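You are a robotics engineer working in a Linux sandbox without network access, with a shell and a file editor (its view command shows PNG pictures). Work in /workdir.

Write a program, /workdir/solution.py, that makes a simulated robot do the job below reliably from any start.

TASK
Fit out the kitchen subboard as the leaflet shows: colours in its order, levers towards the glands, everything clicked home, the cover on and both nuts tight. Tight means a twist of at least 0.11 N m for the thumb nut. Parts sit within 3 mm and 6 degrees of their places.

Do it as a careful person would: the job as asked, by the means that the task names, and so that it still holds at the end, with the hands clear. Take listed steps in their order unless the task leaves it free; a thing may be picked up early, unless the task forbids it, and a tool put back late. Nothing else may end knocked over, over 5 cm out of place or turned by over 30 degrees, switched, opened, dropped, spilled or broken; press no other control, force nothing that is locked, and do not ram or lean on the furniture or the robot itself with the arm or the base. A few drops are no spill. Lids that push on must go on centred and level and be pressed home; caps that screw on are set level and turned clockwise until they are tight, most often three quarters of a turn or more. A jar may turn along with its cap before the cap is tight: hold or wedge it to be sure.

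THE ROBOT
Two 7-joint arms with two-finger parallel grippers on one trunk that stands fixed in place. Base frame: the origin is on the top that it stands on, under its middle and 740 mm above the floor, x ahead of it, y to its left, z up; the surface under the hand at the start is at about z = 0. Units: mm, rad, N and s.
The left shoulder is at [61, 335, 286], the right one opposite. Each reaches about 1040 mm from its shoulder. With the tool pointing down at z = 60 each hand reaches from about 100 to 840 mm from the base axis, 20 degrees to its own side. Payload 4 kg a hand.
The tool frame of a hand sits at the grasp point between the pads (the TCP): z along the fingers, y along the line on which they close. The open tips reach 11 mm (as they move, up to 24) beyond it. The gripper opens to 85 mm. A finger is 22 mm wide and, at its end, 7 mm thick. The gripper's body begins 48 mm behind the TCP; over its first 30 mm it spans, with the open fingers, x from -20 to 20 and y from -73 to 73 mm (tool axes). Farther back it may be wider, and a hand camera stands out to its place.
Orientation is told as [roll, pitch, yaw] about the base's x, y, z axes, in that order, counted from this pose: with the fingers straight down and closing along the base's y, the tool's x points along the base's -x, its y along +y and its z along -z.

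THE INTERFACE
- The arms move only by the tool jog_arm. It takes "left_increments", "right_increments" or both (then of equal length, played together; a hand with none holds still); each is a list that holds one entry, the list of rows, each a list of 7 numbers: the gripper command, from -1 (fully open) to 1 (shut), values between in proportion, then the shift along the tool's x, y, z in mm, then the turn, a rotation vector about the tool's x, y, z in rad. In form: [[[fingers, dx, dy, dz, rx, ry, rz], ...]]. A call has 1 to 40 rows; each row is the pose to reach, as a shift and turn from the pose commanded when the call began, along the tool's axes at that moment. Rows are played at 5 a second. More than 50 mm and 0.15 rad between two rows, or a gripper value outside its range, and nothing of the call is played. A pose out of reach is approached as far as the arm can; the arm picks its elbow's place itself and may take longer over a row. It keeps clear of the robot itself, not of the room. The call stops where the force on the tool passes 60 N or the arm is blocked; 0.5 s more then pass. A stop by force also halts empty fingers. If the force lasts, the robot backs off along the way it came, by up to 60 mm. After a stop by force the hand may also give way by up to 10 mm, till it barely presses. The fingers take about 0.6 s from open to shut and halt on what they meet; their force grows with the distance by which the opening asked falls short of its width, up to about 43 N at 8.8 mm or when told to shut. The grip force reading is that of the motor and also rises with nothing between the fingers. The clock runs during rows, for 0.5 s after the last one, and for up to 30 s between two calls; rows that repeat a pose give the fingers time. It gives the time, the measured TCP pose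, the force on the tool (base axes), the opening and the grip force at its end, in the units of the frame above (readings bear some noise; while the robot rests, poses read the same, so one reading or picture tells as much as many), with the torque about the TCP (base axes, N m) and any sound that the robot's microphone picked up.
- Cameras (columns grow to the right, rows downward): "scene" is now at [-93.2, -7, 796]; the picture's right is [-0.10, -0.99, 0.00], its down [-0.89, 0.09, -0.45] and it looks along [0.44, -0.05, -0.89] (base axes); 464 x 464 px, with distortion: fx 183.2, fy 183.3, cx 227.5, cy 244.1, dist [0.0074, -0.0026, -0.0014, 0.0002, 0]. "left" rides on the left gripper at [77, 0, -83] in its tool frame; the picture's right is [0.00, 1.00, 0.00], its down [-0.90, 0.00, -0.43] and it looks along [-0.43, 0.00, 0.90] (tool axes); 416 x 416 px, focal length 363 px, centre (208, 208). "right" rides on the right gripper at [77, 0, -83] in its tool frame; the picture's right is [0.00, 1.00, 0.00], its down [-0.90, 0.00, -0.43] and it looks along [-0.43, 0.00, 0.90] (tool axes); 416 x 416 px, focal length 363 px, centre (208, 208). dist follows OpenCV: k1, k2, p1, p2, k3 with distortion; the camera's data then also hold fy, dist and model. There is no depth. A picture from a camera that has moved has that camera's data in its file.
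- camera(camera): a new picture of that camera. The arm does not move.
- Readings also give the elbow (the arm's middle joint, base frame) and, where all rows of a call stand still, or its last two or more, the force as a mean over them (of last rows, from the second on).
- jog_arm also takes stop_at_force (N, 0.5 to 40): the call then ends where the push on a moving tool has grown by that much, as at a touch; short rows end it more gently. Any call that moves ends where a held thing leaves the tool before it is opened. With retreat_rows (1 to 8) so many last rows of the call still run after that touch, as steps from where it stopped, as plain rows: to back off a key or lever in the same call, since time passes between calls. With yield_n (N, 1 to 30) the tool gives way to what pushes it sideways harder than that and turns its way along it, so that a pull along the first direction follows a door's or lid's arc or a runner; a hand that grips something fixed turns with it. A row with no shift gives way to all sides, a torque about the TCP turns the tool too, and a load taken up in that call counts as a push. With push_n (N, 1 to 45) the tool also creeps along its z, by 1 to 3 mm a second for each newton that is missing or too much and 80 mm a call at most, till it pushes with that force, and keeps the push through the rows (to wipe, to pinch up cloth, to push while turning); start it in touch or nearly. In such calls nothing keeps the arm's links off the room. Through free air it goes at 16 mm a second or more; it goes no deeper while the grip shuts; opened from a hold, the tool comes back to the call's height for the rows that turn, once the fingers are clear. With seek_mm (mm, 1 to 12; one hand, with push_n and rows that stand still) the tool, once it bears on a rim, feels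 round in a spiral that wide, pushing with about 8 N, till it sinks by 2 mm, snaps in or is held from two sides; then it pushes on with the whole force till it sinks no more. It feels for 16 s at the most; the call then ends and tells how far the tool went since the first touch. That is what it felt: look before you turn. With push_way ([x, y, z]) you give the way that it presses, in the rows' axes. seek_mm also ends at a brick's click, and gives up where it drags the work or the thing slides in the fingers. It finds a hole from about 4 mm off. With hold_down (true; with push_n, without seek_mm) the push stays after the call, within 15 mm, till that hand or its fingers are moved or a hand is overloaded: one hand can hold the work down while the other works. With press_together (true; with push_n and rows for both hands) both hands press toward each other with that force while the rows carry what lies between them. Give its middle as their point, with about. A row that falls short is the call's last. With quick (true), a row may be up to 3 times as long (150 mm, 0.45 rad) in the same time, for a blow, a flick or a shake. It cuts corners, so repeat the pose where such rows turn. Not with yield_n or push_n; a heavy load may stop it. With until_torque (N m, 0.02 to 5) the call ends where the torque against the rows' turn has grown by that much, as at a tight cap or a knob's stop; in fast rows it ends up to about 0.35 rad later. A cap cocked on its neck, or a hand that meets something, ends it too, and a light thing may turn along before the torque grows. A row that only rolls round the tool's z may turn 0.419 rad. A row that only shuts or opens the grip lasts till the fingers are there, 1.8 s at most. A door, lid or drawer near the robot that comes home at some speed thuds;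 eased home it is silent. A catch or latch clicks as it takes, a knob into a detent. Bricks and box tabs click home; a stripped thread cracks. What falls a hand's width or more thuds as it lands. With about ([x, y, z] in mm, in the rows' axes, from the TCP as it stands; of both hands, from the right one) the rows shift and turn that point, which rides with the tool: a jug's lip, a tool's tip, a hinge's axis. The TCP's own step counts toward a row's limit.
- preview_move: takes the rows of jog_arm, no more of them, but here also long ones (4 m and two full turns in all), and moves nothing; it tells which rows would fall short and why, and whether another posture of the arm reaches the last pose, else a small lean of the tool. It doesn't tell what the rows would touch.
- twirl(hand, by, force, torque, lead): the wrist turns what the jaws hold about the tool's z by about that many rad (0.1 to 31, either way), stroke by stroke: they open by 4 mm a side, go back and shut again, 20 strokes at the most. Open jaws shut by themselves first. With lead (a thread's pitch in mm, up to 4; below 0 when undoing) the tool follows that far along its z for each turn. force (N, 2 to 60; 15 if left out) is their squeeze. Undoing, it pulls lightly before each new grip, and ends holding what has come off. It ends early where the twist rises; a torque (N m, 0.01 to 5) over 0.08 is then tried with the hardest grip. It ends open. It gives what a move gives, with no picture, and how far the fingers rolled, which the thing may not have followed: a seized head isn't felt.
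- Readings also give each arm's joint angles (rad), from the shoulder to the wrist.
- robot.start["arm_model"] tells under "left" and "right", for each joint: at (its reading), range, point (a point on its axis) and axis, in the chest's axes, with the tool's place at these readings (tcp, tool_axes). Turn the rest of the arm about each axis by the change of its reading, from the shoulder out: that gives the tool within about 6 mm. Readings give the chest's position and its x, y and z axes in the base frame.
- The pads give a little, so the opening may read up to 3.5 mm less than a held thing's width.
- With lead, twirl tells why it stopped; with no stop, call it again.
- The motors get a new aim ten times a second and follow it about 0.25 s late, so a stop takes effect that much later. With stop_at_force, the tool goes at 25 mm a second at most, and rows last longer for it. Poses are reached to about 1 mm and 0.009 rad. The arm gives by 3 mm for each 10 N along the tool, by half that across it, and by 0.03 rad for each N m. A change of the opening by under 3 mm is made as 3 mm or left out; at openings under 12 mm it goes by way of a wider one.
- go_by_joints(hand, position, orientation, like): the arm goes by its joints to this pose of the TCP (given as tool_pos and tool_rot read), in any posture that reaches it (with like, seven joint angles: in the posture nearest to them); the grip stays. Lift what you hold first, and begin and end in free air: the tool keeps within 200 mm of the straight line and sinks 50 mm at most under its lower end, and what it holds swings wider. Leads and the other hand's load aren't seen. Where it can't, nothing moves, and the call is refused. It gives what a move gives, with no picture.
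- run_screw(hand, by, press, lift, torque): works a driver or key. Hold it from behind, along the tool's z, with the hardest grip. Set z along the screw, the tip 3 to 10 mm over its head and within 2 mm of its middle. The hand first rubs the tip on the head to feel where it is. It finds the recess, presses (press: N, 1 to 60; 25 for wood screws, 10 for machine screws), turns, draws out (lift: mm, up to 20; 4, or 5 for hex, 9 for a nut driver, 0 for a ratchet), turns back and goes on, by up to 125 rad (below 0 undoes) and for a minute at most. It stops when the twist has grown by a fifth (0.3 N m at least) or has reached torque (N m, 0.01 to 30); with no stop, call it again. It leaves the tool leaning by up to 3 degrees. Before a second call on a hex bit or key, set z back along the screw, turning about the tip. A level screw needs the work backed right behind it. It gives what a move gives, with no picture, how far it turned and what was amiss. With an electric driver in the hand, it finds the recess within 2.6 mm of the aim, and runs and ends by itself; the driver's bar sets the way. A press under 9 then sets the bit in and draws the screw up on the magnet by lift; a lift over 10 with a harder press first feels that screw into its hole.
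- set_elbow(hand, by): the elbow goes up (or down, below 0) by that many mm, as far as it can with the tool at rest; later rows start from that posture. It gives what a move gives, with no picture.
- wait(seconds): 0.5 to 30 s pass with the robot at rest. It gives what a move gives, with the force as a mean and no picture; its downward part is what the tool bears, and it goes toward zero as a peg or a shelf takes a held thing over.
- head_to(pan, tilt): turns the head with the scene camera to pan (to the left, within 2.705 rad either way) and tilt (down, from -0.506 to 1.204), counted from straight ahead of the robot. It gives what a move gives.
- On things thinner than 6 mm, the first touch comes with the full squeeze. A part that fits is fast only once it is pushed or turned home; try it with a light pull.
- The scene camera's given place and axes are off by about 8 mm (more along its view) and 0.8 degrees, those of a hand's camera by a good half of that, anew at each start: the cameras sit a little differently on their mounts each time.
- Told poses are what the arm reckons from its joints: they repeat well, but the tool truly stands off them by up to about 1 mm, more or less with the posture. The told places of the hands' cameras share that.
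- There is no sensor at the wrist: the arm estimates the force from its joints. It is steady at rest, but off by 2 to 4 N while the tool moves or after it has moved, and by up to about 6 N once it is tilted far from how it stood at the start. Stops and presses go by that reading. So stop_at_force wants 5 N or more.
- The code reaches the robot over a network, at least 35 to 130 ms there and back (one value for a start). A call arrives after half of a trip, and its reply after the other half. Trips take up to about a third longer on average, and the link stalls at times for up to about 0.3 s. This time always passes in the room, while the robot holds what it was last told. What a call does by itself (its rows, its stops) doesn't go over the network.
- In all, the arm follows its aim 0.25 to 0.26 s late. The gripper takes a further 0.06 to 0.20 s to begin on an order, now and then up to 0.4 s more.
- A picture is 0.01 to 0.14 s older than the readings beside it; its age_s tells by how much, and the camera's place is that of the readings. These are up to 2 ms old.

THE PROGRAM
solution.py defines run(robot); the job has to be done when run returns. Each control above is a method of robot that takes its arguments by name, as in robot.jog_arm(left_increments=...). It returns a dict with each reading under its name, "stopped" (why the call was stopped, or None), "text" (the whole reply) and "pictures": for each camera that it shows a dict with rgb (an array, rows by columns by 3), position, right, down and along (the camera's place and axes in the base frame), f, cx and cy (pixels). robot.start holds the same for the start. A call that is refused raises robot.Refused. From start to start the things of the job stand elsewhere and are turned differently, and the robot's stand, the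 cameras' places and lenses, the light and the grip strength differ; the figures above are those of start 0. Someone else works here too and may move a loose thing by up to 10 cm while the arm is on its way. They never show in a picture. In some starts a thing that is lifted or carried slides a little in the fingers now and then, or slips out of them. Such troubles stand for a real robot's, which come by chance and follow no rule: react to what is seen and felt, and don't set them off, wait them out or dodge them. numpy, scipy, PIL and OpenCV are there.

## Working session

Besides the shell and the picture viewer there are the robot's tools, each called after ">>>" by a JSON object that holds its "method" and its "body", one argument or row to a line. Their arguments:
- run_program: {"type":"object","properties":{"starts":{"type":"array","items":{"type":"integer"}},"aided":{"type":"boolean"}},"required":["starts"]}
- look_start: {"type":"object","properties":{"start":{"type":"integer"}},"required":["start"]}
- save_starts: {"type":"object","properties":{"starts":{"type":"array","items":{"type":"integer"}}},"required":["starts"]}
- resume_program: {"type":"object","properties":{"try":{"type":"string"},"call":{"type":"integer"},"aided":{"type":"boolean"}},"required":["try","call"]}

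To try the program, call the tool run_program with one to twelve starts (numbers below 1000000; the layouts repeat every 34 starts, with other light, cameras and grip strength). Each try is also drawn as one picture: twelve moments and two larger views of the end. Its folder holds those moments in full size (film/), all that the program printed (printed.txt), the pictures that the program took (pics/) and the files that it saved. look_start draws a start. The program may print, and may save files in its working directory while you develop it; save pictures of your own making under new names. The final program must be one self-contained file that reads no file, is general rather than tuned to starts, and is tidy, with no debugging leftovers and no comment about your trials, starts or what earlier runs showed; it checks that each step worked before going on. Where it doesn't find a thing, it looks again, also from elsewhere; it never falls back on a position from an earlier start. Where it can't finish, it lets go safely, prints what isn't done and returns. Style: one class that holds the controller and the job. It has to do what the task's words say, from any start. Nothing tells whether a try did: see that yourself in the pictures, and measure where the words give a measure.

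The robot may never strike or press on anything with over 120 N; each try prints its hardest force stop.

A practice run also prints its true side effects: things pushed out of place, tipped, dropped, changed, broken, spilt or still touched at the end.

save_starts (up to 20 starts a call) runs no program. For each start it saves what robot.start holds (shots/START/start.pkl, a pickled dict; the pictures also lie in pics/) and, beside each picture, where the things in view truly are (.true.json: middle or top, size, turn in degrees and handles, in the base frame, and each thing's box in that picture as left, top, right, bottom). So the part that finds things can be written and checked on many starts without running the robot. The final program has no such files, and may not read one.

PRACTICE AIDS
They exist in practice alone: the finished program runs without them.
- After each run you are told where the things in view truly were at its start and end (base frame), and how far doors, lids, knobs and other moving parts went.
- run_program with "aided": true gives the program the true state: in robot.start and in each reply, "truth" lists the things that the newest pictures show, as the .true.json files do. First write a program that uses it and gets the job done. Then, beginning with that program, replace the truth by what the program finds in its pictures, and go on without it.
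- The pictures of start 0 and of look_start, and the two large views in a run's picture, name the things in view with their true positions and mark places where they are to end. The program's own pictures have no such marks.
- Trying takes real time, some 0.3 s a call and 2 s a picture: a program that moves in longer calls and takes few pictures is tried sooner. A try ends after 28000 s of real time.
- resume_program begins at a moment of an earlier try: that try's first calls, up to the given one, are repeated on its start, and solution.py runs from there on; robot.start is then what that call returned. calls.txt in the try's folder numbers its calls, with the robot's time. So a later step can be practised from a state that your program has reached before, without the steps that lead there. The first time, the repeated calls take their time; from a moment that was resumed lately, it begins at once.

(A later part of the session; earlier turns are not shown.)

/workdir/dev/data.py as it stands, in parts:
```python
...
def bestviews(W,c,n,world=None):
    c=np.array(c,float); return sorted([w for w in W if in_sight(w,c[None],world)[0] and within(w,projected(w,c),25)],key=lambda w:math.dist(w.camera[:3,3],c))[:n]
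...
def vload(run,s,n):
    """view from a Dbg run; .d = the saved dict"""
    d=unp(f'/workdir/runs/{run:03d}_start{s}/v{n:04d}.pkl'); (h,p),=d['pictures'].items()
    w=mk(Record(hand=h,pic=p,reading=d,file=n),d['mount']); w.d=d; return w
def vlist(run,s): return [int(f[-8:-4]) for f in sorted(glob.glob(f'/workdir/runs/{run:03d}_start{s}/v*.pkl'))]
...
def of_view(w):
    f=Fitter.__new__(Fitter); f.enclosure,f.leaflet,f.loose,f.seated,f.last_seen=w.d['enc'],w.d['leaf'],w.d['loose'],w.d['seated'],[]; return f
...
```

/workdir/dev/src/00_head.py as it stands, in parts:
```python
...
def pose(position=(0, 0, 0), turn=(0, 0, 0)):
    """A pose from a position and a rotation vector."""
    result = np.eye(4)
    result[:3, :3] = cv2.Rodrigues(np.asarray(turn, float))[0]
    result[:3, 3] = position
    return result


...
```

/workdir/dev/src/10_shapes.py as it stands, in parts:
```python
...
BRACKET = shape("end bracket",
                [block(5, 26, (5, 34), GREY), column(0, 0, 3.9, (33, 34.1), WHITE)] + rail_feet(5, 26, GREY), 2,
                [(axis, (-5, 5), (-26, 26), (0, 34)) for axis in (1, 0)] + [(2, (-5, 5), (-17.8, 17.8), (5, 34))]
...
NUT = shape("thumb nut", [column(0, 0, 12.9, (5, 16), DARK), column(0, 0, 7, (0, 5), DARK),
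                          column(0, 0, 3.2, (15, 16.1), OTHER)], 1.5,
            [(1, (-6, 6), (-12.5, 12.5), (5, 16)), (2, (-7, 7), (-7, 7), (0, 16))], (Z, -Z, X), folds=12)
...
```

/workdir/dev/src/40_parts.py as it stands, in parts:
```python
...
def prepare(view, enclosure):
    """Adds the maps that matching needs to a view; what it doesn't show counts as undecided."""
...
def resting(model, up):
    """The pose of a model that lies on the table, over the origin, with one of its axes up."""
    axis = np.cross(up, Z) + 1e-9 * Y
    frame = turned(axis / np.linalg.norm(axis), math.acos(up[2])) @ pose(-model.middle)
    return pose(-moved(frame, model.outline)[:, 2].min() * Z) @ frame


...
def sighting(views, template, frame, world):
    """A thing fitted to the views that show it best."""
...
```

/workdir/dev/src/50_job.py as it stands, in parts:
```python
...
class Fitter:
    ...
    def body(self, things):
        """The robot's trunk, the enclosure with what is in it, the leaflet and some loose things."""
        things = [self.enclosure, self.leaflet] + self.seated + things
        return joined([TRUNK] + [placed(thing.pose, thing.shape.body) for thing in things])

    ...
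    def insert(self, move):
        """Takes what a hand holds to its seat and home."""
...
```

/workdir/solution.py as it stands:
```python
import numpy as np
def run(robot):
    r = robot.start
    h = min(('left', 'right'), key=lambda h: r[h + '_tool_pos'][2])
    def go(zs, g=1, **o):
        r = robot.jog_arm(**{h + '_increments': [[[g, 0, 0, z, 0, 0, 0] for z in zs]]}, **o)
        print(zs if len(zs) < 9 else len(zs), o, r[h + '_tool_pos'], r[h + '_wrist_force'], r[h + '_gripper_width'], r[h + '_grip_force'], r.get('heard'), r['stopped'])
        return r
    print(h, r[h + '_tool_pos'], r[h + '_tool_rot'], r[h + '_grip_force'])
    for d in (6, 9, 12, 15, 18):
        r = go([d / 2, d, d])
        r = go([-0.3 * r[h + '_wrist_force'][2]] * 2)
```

View /tmp/a.png

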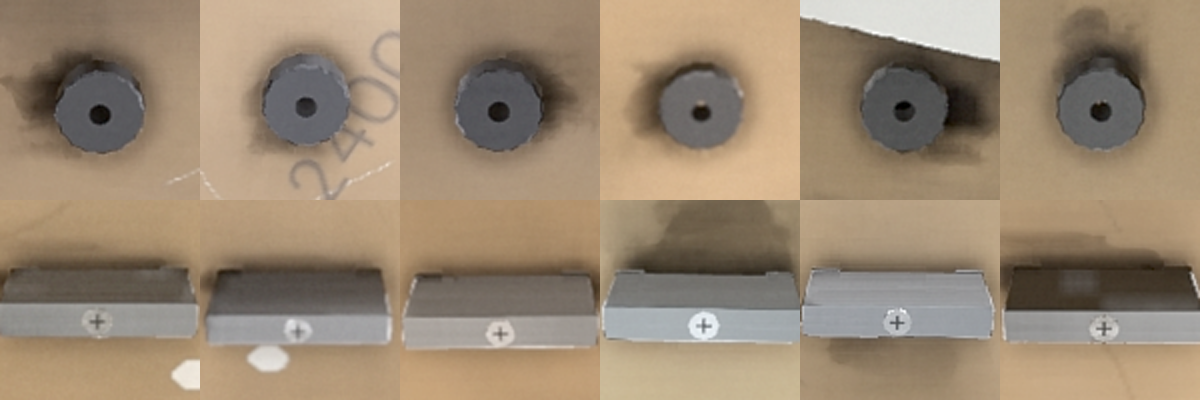

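```bash
cd /workdir/dev; export OMP_NUM_THREADS=1; sed -i 's/column(0, 0, 3.9, (33, 34.1), WHITE)/column(0, 0, 3.7, (33, 34.1), STEEL)/' src/10_shapes.py; python3 t_flip.py | head -1;  python3 - <<'E'
import sys; sys.path.insert(0,'/workdir/dev')
from data import *
c=np.array([477,-20,8.])
for s,lo,hi in ((37,10,60),(37,775,850)):
  W=[vload(20,s,n) for n in vlist(20,s) if lo<n<=hi]; W=[w for w in W if not w.d['held'] and w.d['enc']]
  for w in bestviews(W,c,5):
    f=of_view(w); prepare(w,f.enclosure.pose); world=f.body([]); sc=[]
    for up in (Z,-Z):
        T,=[t for t in TEMPLATES if t.model is NUT and t.frame[2,2]*up[2]>.9]
        g=sighting([w],T,pose((477,-20,0))@resting(NUT,up),world); sc.append(round(g.score/T.usual,2))
    print(w.file,round(math.dist(w.camera[:3,3],c)),sc)
E
grep nut ../runs/020_start37/log.txt | head -3
```

```text
end bracket 18:12:519 0.53/0.39 | 18:17:567 0.39/0.28 | 18:2:557 0.45/0.31 | 19:10:693 0.42/0.30 | 19:11:551 0.52/0.23 | 19:13:764 0.60/0.32 | 19:14:648 0.52/0.34 | 19:18:695 0.56/0.43 | 19:40:708 0.62/0.38 | 19:42:706 0.61/0.40 | 20:38:890 0.52/0.35 | 20:39:631 0.54/0.38 | 20:39:683 0.49/0.32 | 20:50:692 0.56/0.40 | 20:50:710 0.33/0.38 | 20:50:772 0.25/0.36 | 20:50:776 0.29/0.39 | 20:50:845 0.33/0.43 | 20:50:910 0.28/0.37 | 20:50:973 0.30/0.40 | 20:53:960 0.56/0.37 | 20:53:1074 0.51/0.35
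33 242 [0.0, 0.0]
17 325 [0.0, 0.0]
27 369 [0.0, 0.0]
29 376 [0.0, 0.0]
31 385 [0.0, np.float64(0.0)]
799 282 [np.float64(0.17), 0.0]
829 287 [0.0, 0.0]
827 313 [np.float64(0.31), np.float64(0.53)]
795 316 [np.float64(0.43), np.float64(0.39)]
825 322 [np.float64(0.48), np.float64(0.39)]
    new thumb nut@[208.3, -175.1, 8.0] yaw1 up[0.0, 0.0, 1.0] s0.43
    new thumb nut@[437.9, -29.8, 8.0] yaw9 up[0.0, 0.0, 1.0] s0.40
   thumb nut@[208.2, -176.5, 7.9] yaw-4 up[0.0, 0.0, 1.0] s0.47
```

```bash
cd /workdir; ls; wc -l dev/src/*; cat build.sh
```

```text
build.sh
dev
pics
runs
shots
solution.py
start0
   207 dev/src/00_head.py
   129 dev/src/10_shapes.py
   104 dev/src/20_robot.py
   107 dev/src/30_vision.py
   235 dev/src/35_edges.py
   273 dev/src/40_parts.py
   118 dev/src/42_strays.py
   146 dev/src/45_grasps.py
   932 dev/src/50_job.py
  2251 total
#!/bin/bash
# usage: build.sh [until_step] [resume_state] [patch]
cd /workdir; cat dev/src/*.py dev/tail.py > solution.py
printf 'UNTIL = %s\nRESUME = "%s"\nPATCH = """%s"""\n' "${1:-0}" "${2:+/workdir/$2}" "$3" >> solution.py
python3 -c "import ast;ast.parse(open('/workdir/solution.py').read())"
```

```bash
cd /workdir; cat dev/src/00_head.py dev/src/10_shapes.py dev/src/20_robot.py
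```

```text
"""Fits out the kitchen subboard: bars, glands, rail modules, end bracket, cover and nuts.

The head camera finds the enclosure and the leaflet. Each hand camera is calibrated on the
enclosure and then finds the parts by matching their shapes. Every part is looked at closely,
stood up or moved to an open spot if need be, measured in the fingers, fitted by touch and checked.

Lengths are in mm and poses are 4 x 4 matrices, in the base frame unless said otherwise. The
enclosure's own frame has x along the rail, y from the glands to the bar holders, and z up.
"""
import itertools
import math
from contextlib import suppress
from functools import lru_cache
from types import SimpleNamespace as Record

import cv2
import numpy as np
from scipy.ndimage import maximum_filter1d
from scipy.sparse.csgraph import dijkstra
from scipy.spatial.distance import cdist
from scipy.spatial.transform import Rotation

# ------------------------------------------------------------------------------------- geometry

X, Y, Z = np.eye(3)
TOOL_DOWN = np.diag([-1.0, 1.0, -1.0, 1.0])
MOST_PLANES = 14


def pose(position=(0, 0, 0), turn=(0, 0, 0)):
    """A pose from a position and a rotation vector."""
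    result = np.eye(4)
    result[:3, :3] = cv2.Rodrigues(np.asarray(turn, float))[0]
    result[:3, 3] = position
    return result


def turned(axis, angle):
    return pose(turn=axis * angle)


def inverse(frame):
    result = np.eye(4)
    result[:3, :3] = frame[:3, :3].T
    result[:3, 3] = -frame[:3, 3] @ frame[:3, :3]
    return result


def moved(frame, points):
    return np.asarray(points) @ frame[:3, :3].T + frame[:3, 3]


def turn_of(frame):
    return Rotation.from_matrix(frame[:3, :3]).as_rotvec()


def apart(first, second):
    """The distance and the angle between two poses."""
    cosine = (np.sum(first[:3, :3] * second[:3, :3]) - 1) / 2
    return math.dist(first[:3, 3], second[:3, 3]), math.acos(min(1.0, max(-1.0, cosine)))


def wrapped(angle):
    return (angle + math.pi) % math.tau - math.pi


def between(start, end, step, angle_step=0.14):
    """Poses on the straight way from one pose to another, without the first."""
    distance, angle = apart(start, end)
    count = max(1, math.ceil(max(distance / step, angle / angle_step)))
    shift, turn = (end - start)[:3, 3], turn_of(inverse(start) @ end)
    return [pose(share * shift) @ start @ pose(turn=share * turn) for share in np.arange(1, count + 1) / count]


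def grid(*axes):
    return np.stack(np.meshgrid(*axes, indexing="ij"), -1).reshape(-1, len(axes))


def prism(outline, span, paint, axis=2):
    """A solid: the convex hull of an outline, drawn out along an axis."""
    ring = cv2.convexHull(np.float32(outline))[:, 0].astype(float)
    order = ([2, 0, 1], [0, 2, 1], [0, 1, 2])[axis]
    low, high = (np.c_[ring, np.full(len(ring), end)][:, order] for end in sorted(span))
    middle, along = (low + high).mean(0) / 2, np.eye(3)[axis]
    normals = np.vstack([-along, along, np.cross(np.roll(low, -1, 0) - low, along)])
    anchors = np.vstack([low[0], high[0], low])
    normals *= np.sign(((anchors - middle) * normals).sum(1))[:, None]
    normals /= np.linalg.norm(normals, axis=1)[:, None]
    bevels = np.delete(np.vstack([np.eye(3), -np.eye(3)]), (axis, axis + 3), 0)
    planes = np.vstack([np.c_[normals, (normals * anchors).sum(1)], np.c_[bevels, (low @ bevels.T).max(0)]])
    edges = np.stack([np.vstack([low, high, low]),
                      np.vstack([np.roll(low, -1, 0), np.roll(high, -1, 0), high])], 1)
    return Record(planes=planes, corners=np.vstack([low, high]), edges=edges, paint=paint)


def block(x, y, z, paint):
    """A solid box. Each side is a pair of limits, or a number for a span around zero."""
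    x, y, z = (side if isinstance(side, tuple) else (-side, side) for side in (x, y, z))
    return prism(list(itertools.product(x, y)), z, paint)


def chamfered(solid, insets):
    """A box that tapers from its underside down to z = 0, by some insets in x and y."""
    ring = solid.corners[:4]
    foot = (ring - np.sign(ring - ring.mean(0)) * (*insets, 0)) * (1, 1, 0)
    normals = np.cross(np.roll(foot, -1, 0) - foot, ring - foot)
    normals *= -np.sign(normals[:, 2:]) / np.linalg.norm(normals, axis=1)[:, None]
    edges = np.stack([np.vstack([foot, foot]), np.vstack([np.roll(foot, -1, 0), ring])], 1)
    return Record(planes=np.vstack([(0, 0, -1, 0), solid.planes[1:], np.c_[normals, (normals * foot).sum(1)]]),
                  corners=np.vstack([foot, solid.corners]), edges=np.vstack([edges, solid.edges]), paint=solid.paint)


def column(x, y, radius, z, paint):
    angles = np.arange(12) * math.tau / 12
    return prism(np.c_[x + radius * np.cos(angles), y + radius * np.sin(angles)], z, paint)


def body_of(solids):
    """Solids stacked into arrays for casting rays."""
    centres = np.array([solid.corners.mean(0) for solid in solids])
    return Record(
        planes=np.array([np.resize(solid.planes, (MOST_PLANES, 4)) for solid in solids]),
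        paints=np.array([solid.paint for solid in solids]), centres=centres,
        radii=np.array([np.linalg.norm(solid.corners - centre, axis=1).max()
                        for solid, centre in zip(solids, centres)]))


def placed(frame, body):
    normals = body.planes[..., :3] @ frame[:3, :3].T
    planes = np.dstack([normals, body.planes[..., 3] + normals @ frame[:3, 3]])
    return Record(planes=planes, paints=body.paints, centres=moved(frame, body.centres),
                  radii=body.radii)


def grown(body, margin):
    return Record(planes=body.planes + (0, 0, 0, margin), paints=body.paints, centres=body.centres,
                  radii=body.radii + 2 * margin)


def joined(bodies):
    return Record(**{name: np.concatenate([getattr(body, name) for body in bodies])
                     for name in ("planes", "paints", "centres", "radii")})


def beam(start, end, radius):
    """A round bar between two points, as a body."""
    way = np.subtract(end, start)
    length = np.linalg.norm(way)
    axis = np.cross(Z, way) + 1e-9 * X
    frame = pose(start, axis / np.linalg.norm(axis) * math.acos(way[2] / length))
    return placed(frame, body_of([column(0, 0, radius, (0, length), OTHER)]))


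def cast(body, origins, rays, margin=0.0):
    """Where unit rays first meet a body grown by a margin: distance, paint and face normal."""
    origins, rays = np.broadcast_arrays(origins, rays)
    ahead = rays @ body.centres.T - (rays * origins).sum(1)[:, None]
    squared = (body.centres ** 2).sum(1) - 2 * origins @ body.centres.T
    squared += (origins ** 2).sum(1)[:, None] - ahead ** 2
    ray, solid = np.nonzero(squared < (body.radii + 2 * margin + 0.1) ** 2)
    planes = body.planes[solid]
    slope = np.einsum("nkj,nj->nk", planes[..., :3], rays[ray])
    slope[abs(slope) < 1e-9] = 1e-9
    steps = (planes[..., 3] + margin - np.einsum("nkj,nj->nk", planes[..., :3], origins[ray])) / slope
    entries = np.where(slope < 0, steps, -np.inf)
    entry, leave = entries.max(1), np.where(slope > 0, steps, np.inf).min(1)
    hits = np.nonzero((entry < leave) & (leave > 0))[0]
    hits = hits[np.argsort(-entry[hits])]
    distance, paint = np.full(len(rays), 1e6), np.full(len(rays), TABLE)
    normal = np.zeros((len(rays), 3))
    distance[ray[hits]] = np.maximum(entry[hits], 0)
    paint[ray[hits]] = body.paints[solid[hits]]
    normal[ray[hits]] = planes[hits, entries[hits].argmax(1), :3]
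    return distance, paint, normal


def gaps(body, points, reach=30.0):
    """How far each point is from a body, up to reach; below zero inside it."""
    squared = (points ** 2).sum(1)[:, None] - 2 * points @ body.centres.T + (body.centres ** 2).sum(1)
    point, solid = np.nonzero(squared < (body.radii + reach) ** 2)
    planes = body.planes[solid]
    beyond = np.einsum("nkj,nj->nk", planes[..., :3], points[point]) - planes[..., 3]
    result = np.full(len(points), float(reach))
    np.minimum.at(result, point, beyond.max(1))
    return result


def heights(body, points, margin):
    """How high a body grown by a margin reaches over or under each point; 0 on the bare table."""
    return np.maximum(2000 - cast(body, points * (1, 1, 0) + 2000 * Z, -Z, margin)[0], 0)


def along_edges(solids, spacing):
    """Points spread along the edges of solids, and the edges' directions there."""
    edges = np.vstack([solid.edges for solid in solids])
    ways = edges[:, 1] - edges[:, 0]
    lengths = np.linalg.norm(ways, axis=1)
    counts = np.round(lengths / spacing + 0.25).astype(int)
    index = np.repeat(np.arange(len(edges)), counts)
    shares = np.concatenate([(np.arange(count) + 0.5) / max(count, 1) for count in counts])
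    return edges[index, 0] + ways[index] * shares[:, None], ways[index] / lengths[index, None]


def outline_points(solids, spacing):
    return np.vstack([along_edges(solids, spacing)[0]] + [solid.corners for solid in solids])


# ---------------------------------------------------------------------------------------- shapes

TABLE, WHITE, GREY, DARK, BRASS, RED, GREEN, BLUE, YELLOW, ORANGE, TINT, OTHER, STEEL = range(13)
COLOUR_NAMES = {None: "", DARK: "black ", RED: "red ", GREEN: "green ", BLUE: "blue ",
                YELLOW: "yellow ", ORANGE: "orange "}
SIDES = (-1, 1)
TABLE_X, TABLE_Y = (-700, 700), (-400, 480)
NOTCHES, HOLDERS, STUDS = (-63, -21, 21, 63), {BLUE: -42, GREEN: 42}, ((-116, -64), (116, 64))
CLICK_FORCE = 45


def shape(name, solids, spacing, grips=(), ups=(Z,), tints=(None,), folds=1):
    """A thing's model, with its origin under its middle.

    grips: the face pairs that may be pinched, as (axis, limits in x, y and z).
    ups: its axes that may point up when it lies on the table.
    tints: the colours that its TINT solids come in. folds: its symmetry about z.
    """
    corners = np.vstack([solid.corners for solid in solids])
    low, high = corners.min(0), corners.max(0)
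    return Record(name=name, body=body_of(solids), edges=along_edges(solids, spacing),
                  outline=outline_points(solids, 3 * spacing), low=low, high=high,
                  middle=(low + high) / 2, radius=np.linalg.norm(high - low) / 2, tints=tints,
                  grips=[(axis, np.array(limits, float)) for axis, *limits in grips], folds=folds,
                  ups=ups, spacing=spacing, photographed=False,
                  symmetries=[turned(Z, math.tau * k / folds) for k in range(folds)])


def rail_feet(half, outer, paint):
    outline = ((17.8, 5), (17.8, 1.5), (19.3, 0), (outer - 1.5, 0), (outer, 1.5), (outer, 5))
    return [prism([(side * y, z) for y, z in outline], (-half, half), paint, 0) for side in SIDES]


def module_shape(name, half, lever, label, tints):
    width = (-half, half)
    solids = [block(half, 42.5, (5, 49), WHITE), block(half, 22.3, (48, 68), WHITE),
              block(lever, (-17, -7.5), (68, 76), TINT), block(half - 1.2, label, (67, 68.1), TINT),
              block(half - 1.2, (-18, 1), (67, 68.1), DARK)] + rail_feet(half, 42.5, WHITE)
    grips = [(1, width, (-22.3, 22.3), (49, 68)), (0, width, (-22.3, 22.3), (20, 68)),
             (0, width, (-42.5, 42.5), (5, 49))]
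    grips += [(2, width, ends, (0, 49)) for ends in ((-42.5, -23), (23, 42.5))]
    return shape(name, solids, 2, grips, (Z, X, -X, Y, -Y), tints)


def enclosure_shape():
    solids = [block(140, 90, (0, 4), GREY), block(140, (87, 90), (0, 30), GREY),
              block(140, (-90, -87), (0, 10), GREY), block(131.5, 12.5, (0, 5), OTHER),
              block((-118, -108.5), 22, (8.5, 40), GREY), block(108, (-57, -45), (0, 4.2), WHITE)]
    cuts = [-140] + [x + side * 11.3 for x in NOTCHES for side in SIDES] + [140]
    solids += [block(span, (-90, -87), (0, 30), GREY) for span in zip(cuts[::2], cuts[1::2])]
    for side in SIDES:
        solids += [block((side * 137, side * 140), 90, (0, 30), GREY),
                   block(131.5, (side * 12.5, side * 17.5), (10.5, 11.5), OTHER)]
        solids += [block((side * 140, side * 157), (y - 12, y + 12), (0, 4), GREY) for y in (-60, 60)]
    for colour, x in HOLDERS.items():
        solids += [block((x - 31.6, x + 31.6), (51.4, 72.6), (0, 18), GREY),
                   block((x - 20, x + 20), (58, 66), (17, 18.1), colour)]
        for side in SIDES:
            solids.append(block((x + side * 28.5, x + side * 31.6), (51.4, 72.6), (0, 22), GREY))
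            solids += [block((x + side * 12, x + side * 31.6), y, (0, 22), GREY)
                       for y in ((51.4, 54.5), (69.5, 72.6))]
    for x, y in STUDS:
        solids += [column(x, y, 8.1, (0, 57), GREY), column(x, y, 2.8, (57, 71.5), OTHER)]
    return shape("enclosure", solids, 4)


def cover_shape():
    solids = []
    for side in SIDES:
        solids += [block(140, (side * 23.3, side * 90), (29.5, 32.5), WHITE),
                   block((side * 109, side * 140), 90, (29.5, 32.5), WHITE),
                   block(140, (side * 87, side * 90), (0, 32.5), WHITE),
                   block((side * 137, side * 140), 90, (0, 32.5), WHITE),
                   block(29, (side * 47.2, side * 57.2), (32.5, 46), WHITE),
                   column(side * 116, side * 64, 3.9, (31, 32.6), OTHER)]
    ribs = [(1, (-29, 29), ends, (32.5, 46)) for ends in ((-57.2, -47.2), (47.2, 57.2))]
    return shape("cover", solids, 5, ribs, folds=2)


def gland_shape():
    solids = [chamfered(block(10.7, 2.9, (2.5, 20), DARK), (1.9, 0.1))]
    solids += [chamfered(block(14, (side * 1.85, side * 5.5), (2.5, 20), DARK), (0.5, 0.9)) for side in SIDES]
    grips = [(axis, (-14, 14), (-5.5, 5.5), (0, 20)) for axis in (1, 0, 2)]
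    return shape("gland", solids, 1.5, grips, (Z, Y, X), folds=2)


ENCLOSURE, COVER, GLAND = enclosure_shape(), cover_shape(), gland_shape()
BREAKER = module_shape("breaker", 8.75, 5.8, (10.5, 21), (GREEN, BLUE, ORANGE, YELLOW))
MODULE = module_shape("module", 17.75, 15, (13.8, 20.8), (RED, DARK))
BAR = shape("bar", [chamfered(block(28, 7, (1.5, 13), TINT), (0.9, 0.8)), block(26, 4, (13, 21), BRASS)]
            + [column(x, 0, 3.9, (20, 21.1), STEEL) for x in range(-20, 21, 10)], 2,
            [(axis, (-28, 28), (-7, 7), (0, 13)) for axis in (1, 0)]
            + [(2, (-26, 26), (-4, 4), (0, 21))], (Z, Y, -Z), (BLUE, GREEN), folds=2)
BRACKET = shape("end bracket",
                [block(5, 26, (5, 34), GREY), column(0, 0, 3.7, (33, 34.1), STEEL)] + rail_feet(5, 26, GREY), 2,
                [(axis, (-5, 5), (-26, 26), (0, 34)) for axis in (1, 0)] + [(2, (-5, 5), (-17.8, 17.8), (5, 34))]
                + [(2, (-5, 5), ends, (0, 34)) for ends in ((-26, -17.8), (17.8, 26))], (Z, X, Y, -Z), folds=2)
NUT = shape("thumb nut", [column(0, 0, 12.9, (5, 16), DARK), column(0, 0, 7, (0, 5), DARK),
                          column(0, 0, 3.2, (15, 16.1), OTHER)], 1.5,
            [(1, (-6, 6), (-12.5, 12.5), (5, 16)), (2, (-7, 7), (-7, 7), (0, 16))], (Z, -Z, X), folds=12)
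LEAFLET = shape("leaflet", [prism([(0, 0), (4, 0), (153, 263), (149, 265)], (-210, 210), WHITE, 0),
                            block(210, (0, 193), (0, 3), WHITE)]
                + [prism([(6, 3), (180, 3), (130, 220)], (x - 1, x + 1), WHITE, 0) for x in (-145, 145)], 10)
KINDS = (COVER, MODULE, BREAKER, BAR, BRACKET, NUT, GLAND)
WALLS = body_of([block((-800, -750), 1500, (-100, 1500), OTHER), block(1500, (480, 530), (-100, 1500), OTHER)])
TABLE_TOP = body_of([block(1500, 1500, (-200, 0), TABLE)])


def leaflet_steps():
    """The parts in the leaflet's order, each with its seat in the enclosure's frame.

    entry: how far over its seat a part is still clear. aside: how far to the right it comes down.
    early: how far over its seat it may first bear when it is in line. force: what takes it home.
    """
    def step(model, tint, place, entry, early, force, aside=0.0):
        return Record(shape=model, tint=tint, seat=pose(place), entry=entry, early=early, force=force, aside=aside)

    steps = [step(BAR, tint, (x, 62, 18), 7, 1.5, CLICK_FORCE) for tint, x in HOLDERS.items()]
    steps += [step(GLAND, None, (x, -88.5, 10), 23, 2, 25) for x in NOTCHES]
    row = [(MODULE, RED, 36), (MODULE, DARK, 36)]
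    row += [(BREAKER, tint, 18) for tint in (GREEN, GREEN, BLUE, BLUE, BLUE, ORANGE, YELLOW, YELLOW)]
    left = -108
    for model, tint, width in row + [(BRACKET, None, 10.5)]:
        steps.append(step(model, tint, (left + width / 2, 0, 6.5), 8, 2, CLICK_FORCE, aside=3))
        left += width
    steps.append(step(COVER, None, (0, 0, 30), 19, 2, 20))
    return steps + [step(NUT, None, (x, y, 62.5), 12, 5.5, 5) for x, y in STUDS]


# ----------------------------------------------------------------------------------------- robot

SHOULDERS = {"left": np.array([61.0, 335.0, 286.0]), "right": np.array([61.0, -335.0, 286.0])}
MIRROR = {"left": 1, "right": -1}
UPPER_ARM, FOREARM, HAND_LENGTH = 421.0, 314.4, 309.5
NEAREST_WRIST, FARTHEST_WRIST = 252.0, 722.0
WIDEST_OPENING = 85.0
MAST = np.array([(0, 0, 90), (-160, 0, 780)])
TRUNK = joined([body_of([block((-105, 70), 28, (84, 103), OTHER)]), beam(*MAST, 17),
                beam((0, 0, 0), (0, 0, 85), 45), beam((-72, 0, 85), (-72, 0, 127), 18)]
               + [beam((60, 330 * side, 0), (60, 330 * side, 220), 49) for side in SIDES]
               + [beam(shoulder - 70 * Z, shoulder + 50 * Z, 58) for shoulder in SHOULDERS.values()])


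def tip_reach(opening):
    """How far the fingertips stand out beyond the TCP."""
    return 57.15 * math.sqrt(1 - (opening / 114.3 - 0.0924) ** 2) - 32.4


@lru_cache(None)
def hand_model(opening):
    """The gripper with its camera and wrist, in the tool frame."""
    tip, pad = tip_reach(opening), opening / 2
    fingers = []
    links = [block(20, 22, (-100, -48), OTHER), column(0, 0, 40, (-170, -99), OTHER),
             column(0, 0, 48, (-350, -170), OTHER), block((-56, -32), 19, (-119, -79), OTHER),
             block((66, 99), 14, (-114, -81), OTHER), block((35, 85), 46, (-166, -141), OTHER)]
    knuckle = [(pad + 1, tip - 37), (pad + 13, tip - 37), (pad + 31, tip - 43),
               (max(pad + 31, 66), -60), (68, -93), (6, -93)]
    for side in SIDES:
        fingers += [block(11, (side * pad, side * (pad + 7.5)), (tip - 37.5, tip), OTHER),
                    block(11, (side * (pad + 7), side * (pad + 12.5)), (tip - 37, tip - 7), OTHER)]
        links.append(prism([(side * y, z) for y, z in knuckle], (-19.5, 19.5), OTHER, 0))
    tips = outline_points(fingers, 5)
    return Record(body=body_of(fingers + links), fingers=body_of(fingers + links[-2:]),
                  corners=outline_points(fingers + links[-2:], 99), sparse=outline_points(fingers + links, 99),
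                  points=np.vstack([tips, outline_points(links[-2:], 9),
                                    outline_points(links[:-2], 24)]))


def postures(hand, tools):
    """For tool poses: joint angles with the elbow up, how far within the arm's limits, points along the forearm."""
    wrists = tools[:, :3, 3] - HAND_LENGTH * tools[:, :3, 2] - SHOULDERS[hand]
    span, bearing = np.linalg.norm(wrists, axis=1), np.arctan2(wrists[:, 1], wrists[:, 0])
    bend = np.arccos(np.clip((span ** 2 - UPPER_ARM ** 2 - FOREARM ** 2) / (2 * UPPER_ARM * FOREARM), -1, 1))
    slope = np.arccos(wrists[:, 2] / span)
    lean = slope - np.arctan2(FOREARM * np.sin(bend), UPPER_ARM + FOREARM * np.cos(bend))
    forearms = Rotation.from_euler("ZY", np.c_[bearing, lean + bend]).as_matrix()
    local = forearms.transpose(0, 2, 1) @ tools[:, :3, :3]
    swing, pitch = np.arctan2(local[:, 1, 2], local[:, 0, 2]), np.arccos(np.clip(local[:, 2, 2], -1, 1))
    roll = np.arctan2(-local[:, 2, 1], local[:, 2, 0])
    play = np.min([2.85 - abs(bearing), 1.9 - abs(swing), pitch - 0.2, 1.9 - pitch, 2.8 - abs(roll)], 0)
    links = SHOULDERS[hand] + wrists - np.linspace(0, FOREARM, 6)[:, None, None] * forearms[:, :, 2]
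    to_mast = np.hypot(links[..., 0] - np.interp(links[..., 2], MAST[:, 2], MAST[:, 0]), links[..., 1]).min(0)
    ease = np.min([span - NEAREST_WRIST, FARTHEST_WRIST - span, 150 * play, to_mast - 80], 0)
    side = MIRROR[hand]
    return np.c_[-side * bearing, lean, 0 * lean, bend, side * swing, pitch, side * roll], ease, links


def roomy(hand, tools, around):
    """Which of some tool poses an arm can take, clear of the tall things and the other arm around it."""
    _, ease, links = postures(hand, tools)
    points = hand_model(60).sparse[::3] @ tools[:, :3, :3].transpose(0, 2, 1) + tools[:, None, :3, 3]
    to_tall, to_rival = (gaps(body, links.reshape(-1, 3), 90).reshape(links.shape[:2]).min(0)
                         for body in (around.tall, around.rival))
    to_hand = gaps(around.rival, points.reshape(-1, 3), 50).reshape(points.shape[:2]).min(1)
    return (ease > 0) & (to_tall > 62) & (to_rival > 85) & (to_hand > 42)


def arm_body(hand, elbow, tool, gripper):
    """An arm as a body, with a given one for its gripper."""
    return joined([beam(SHOULDERS[hand], elbow, 55), beam(elbow, moved(tool, -HAND_LENGTH * Z), 50),
                   placed(tool, gripper)])


def chain_of(model, chest):
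    """An arm's joints and tool in the base frame, from the robot's own model of it."""
    tool = pose(model["tcp"])
    tool[:3, :3] = Rotation.from_matrix(np.transpose(model["tool_axes"])).as_matrix()
    return Record(at=np.array(model["at"]), points=moved(chest, model["point"]), tool=chest @ tool,
                  axes=np.array(model["axis"]) @ chest[:3, :3].T)


def limbs(chain, angles):
    """The shoulder, the elbow, the wrist and the tool's pose for some joint angles."""
    frame, joints = np.eye(4), []
    for point, axis, change in zip(chain.points, chain.axes, angles - chain.at):
        joints.append(moved(frame, point))
        frame = frame @ pose(point, axis * change) @ pose(-point)
    return joints[1], joints[3], joints[5], frame @ chain.tool


def drawn_in(hand, bearing, yaw=None, radius=280, height=340):
    """An upright tool pose close to the shoulder; with no yaw, the camera faces outward."""
    position = SHOULDERS[hand] * (1, 1, 0) + (radius * math.cos(bearing), radius * math.sin(bearing), height)
    return pose(position, Z * (bearing + math.pi if yaw is None else yaw)) @ TOOL_DOWN


def bearing_of(hand, tool):
    """The direction of a tool's wrist from the shoulder, and the tool's yaw."""
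    dx, dy, _ = tool[:3, 3] - HAND_LENGTH * tool[:3, 2] - SHOULDERS[hand]
    return math.atan2(dy, dx), math.atan2(-tool[0, 1], tool[1, 1])
```

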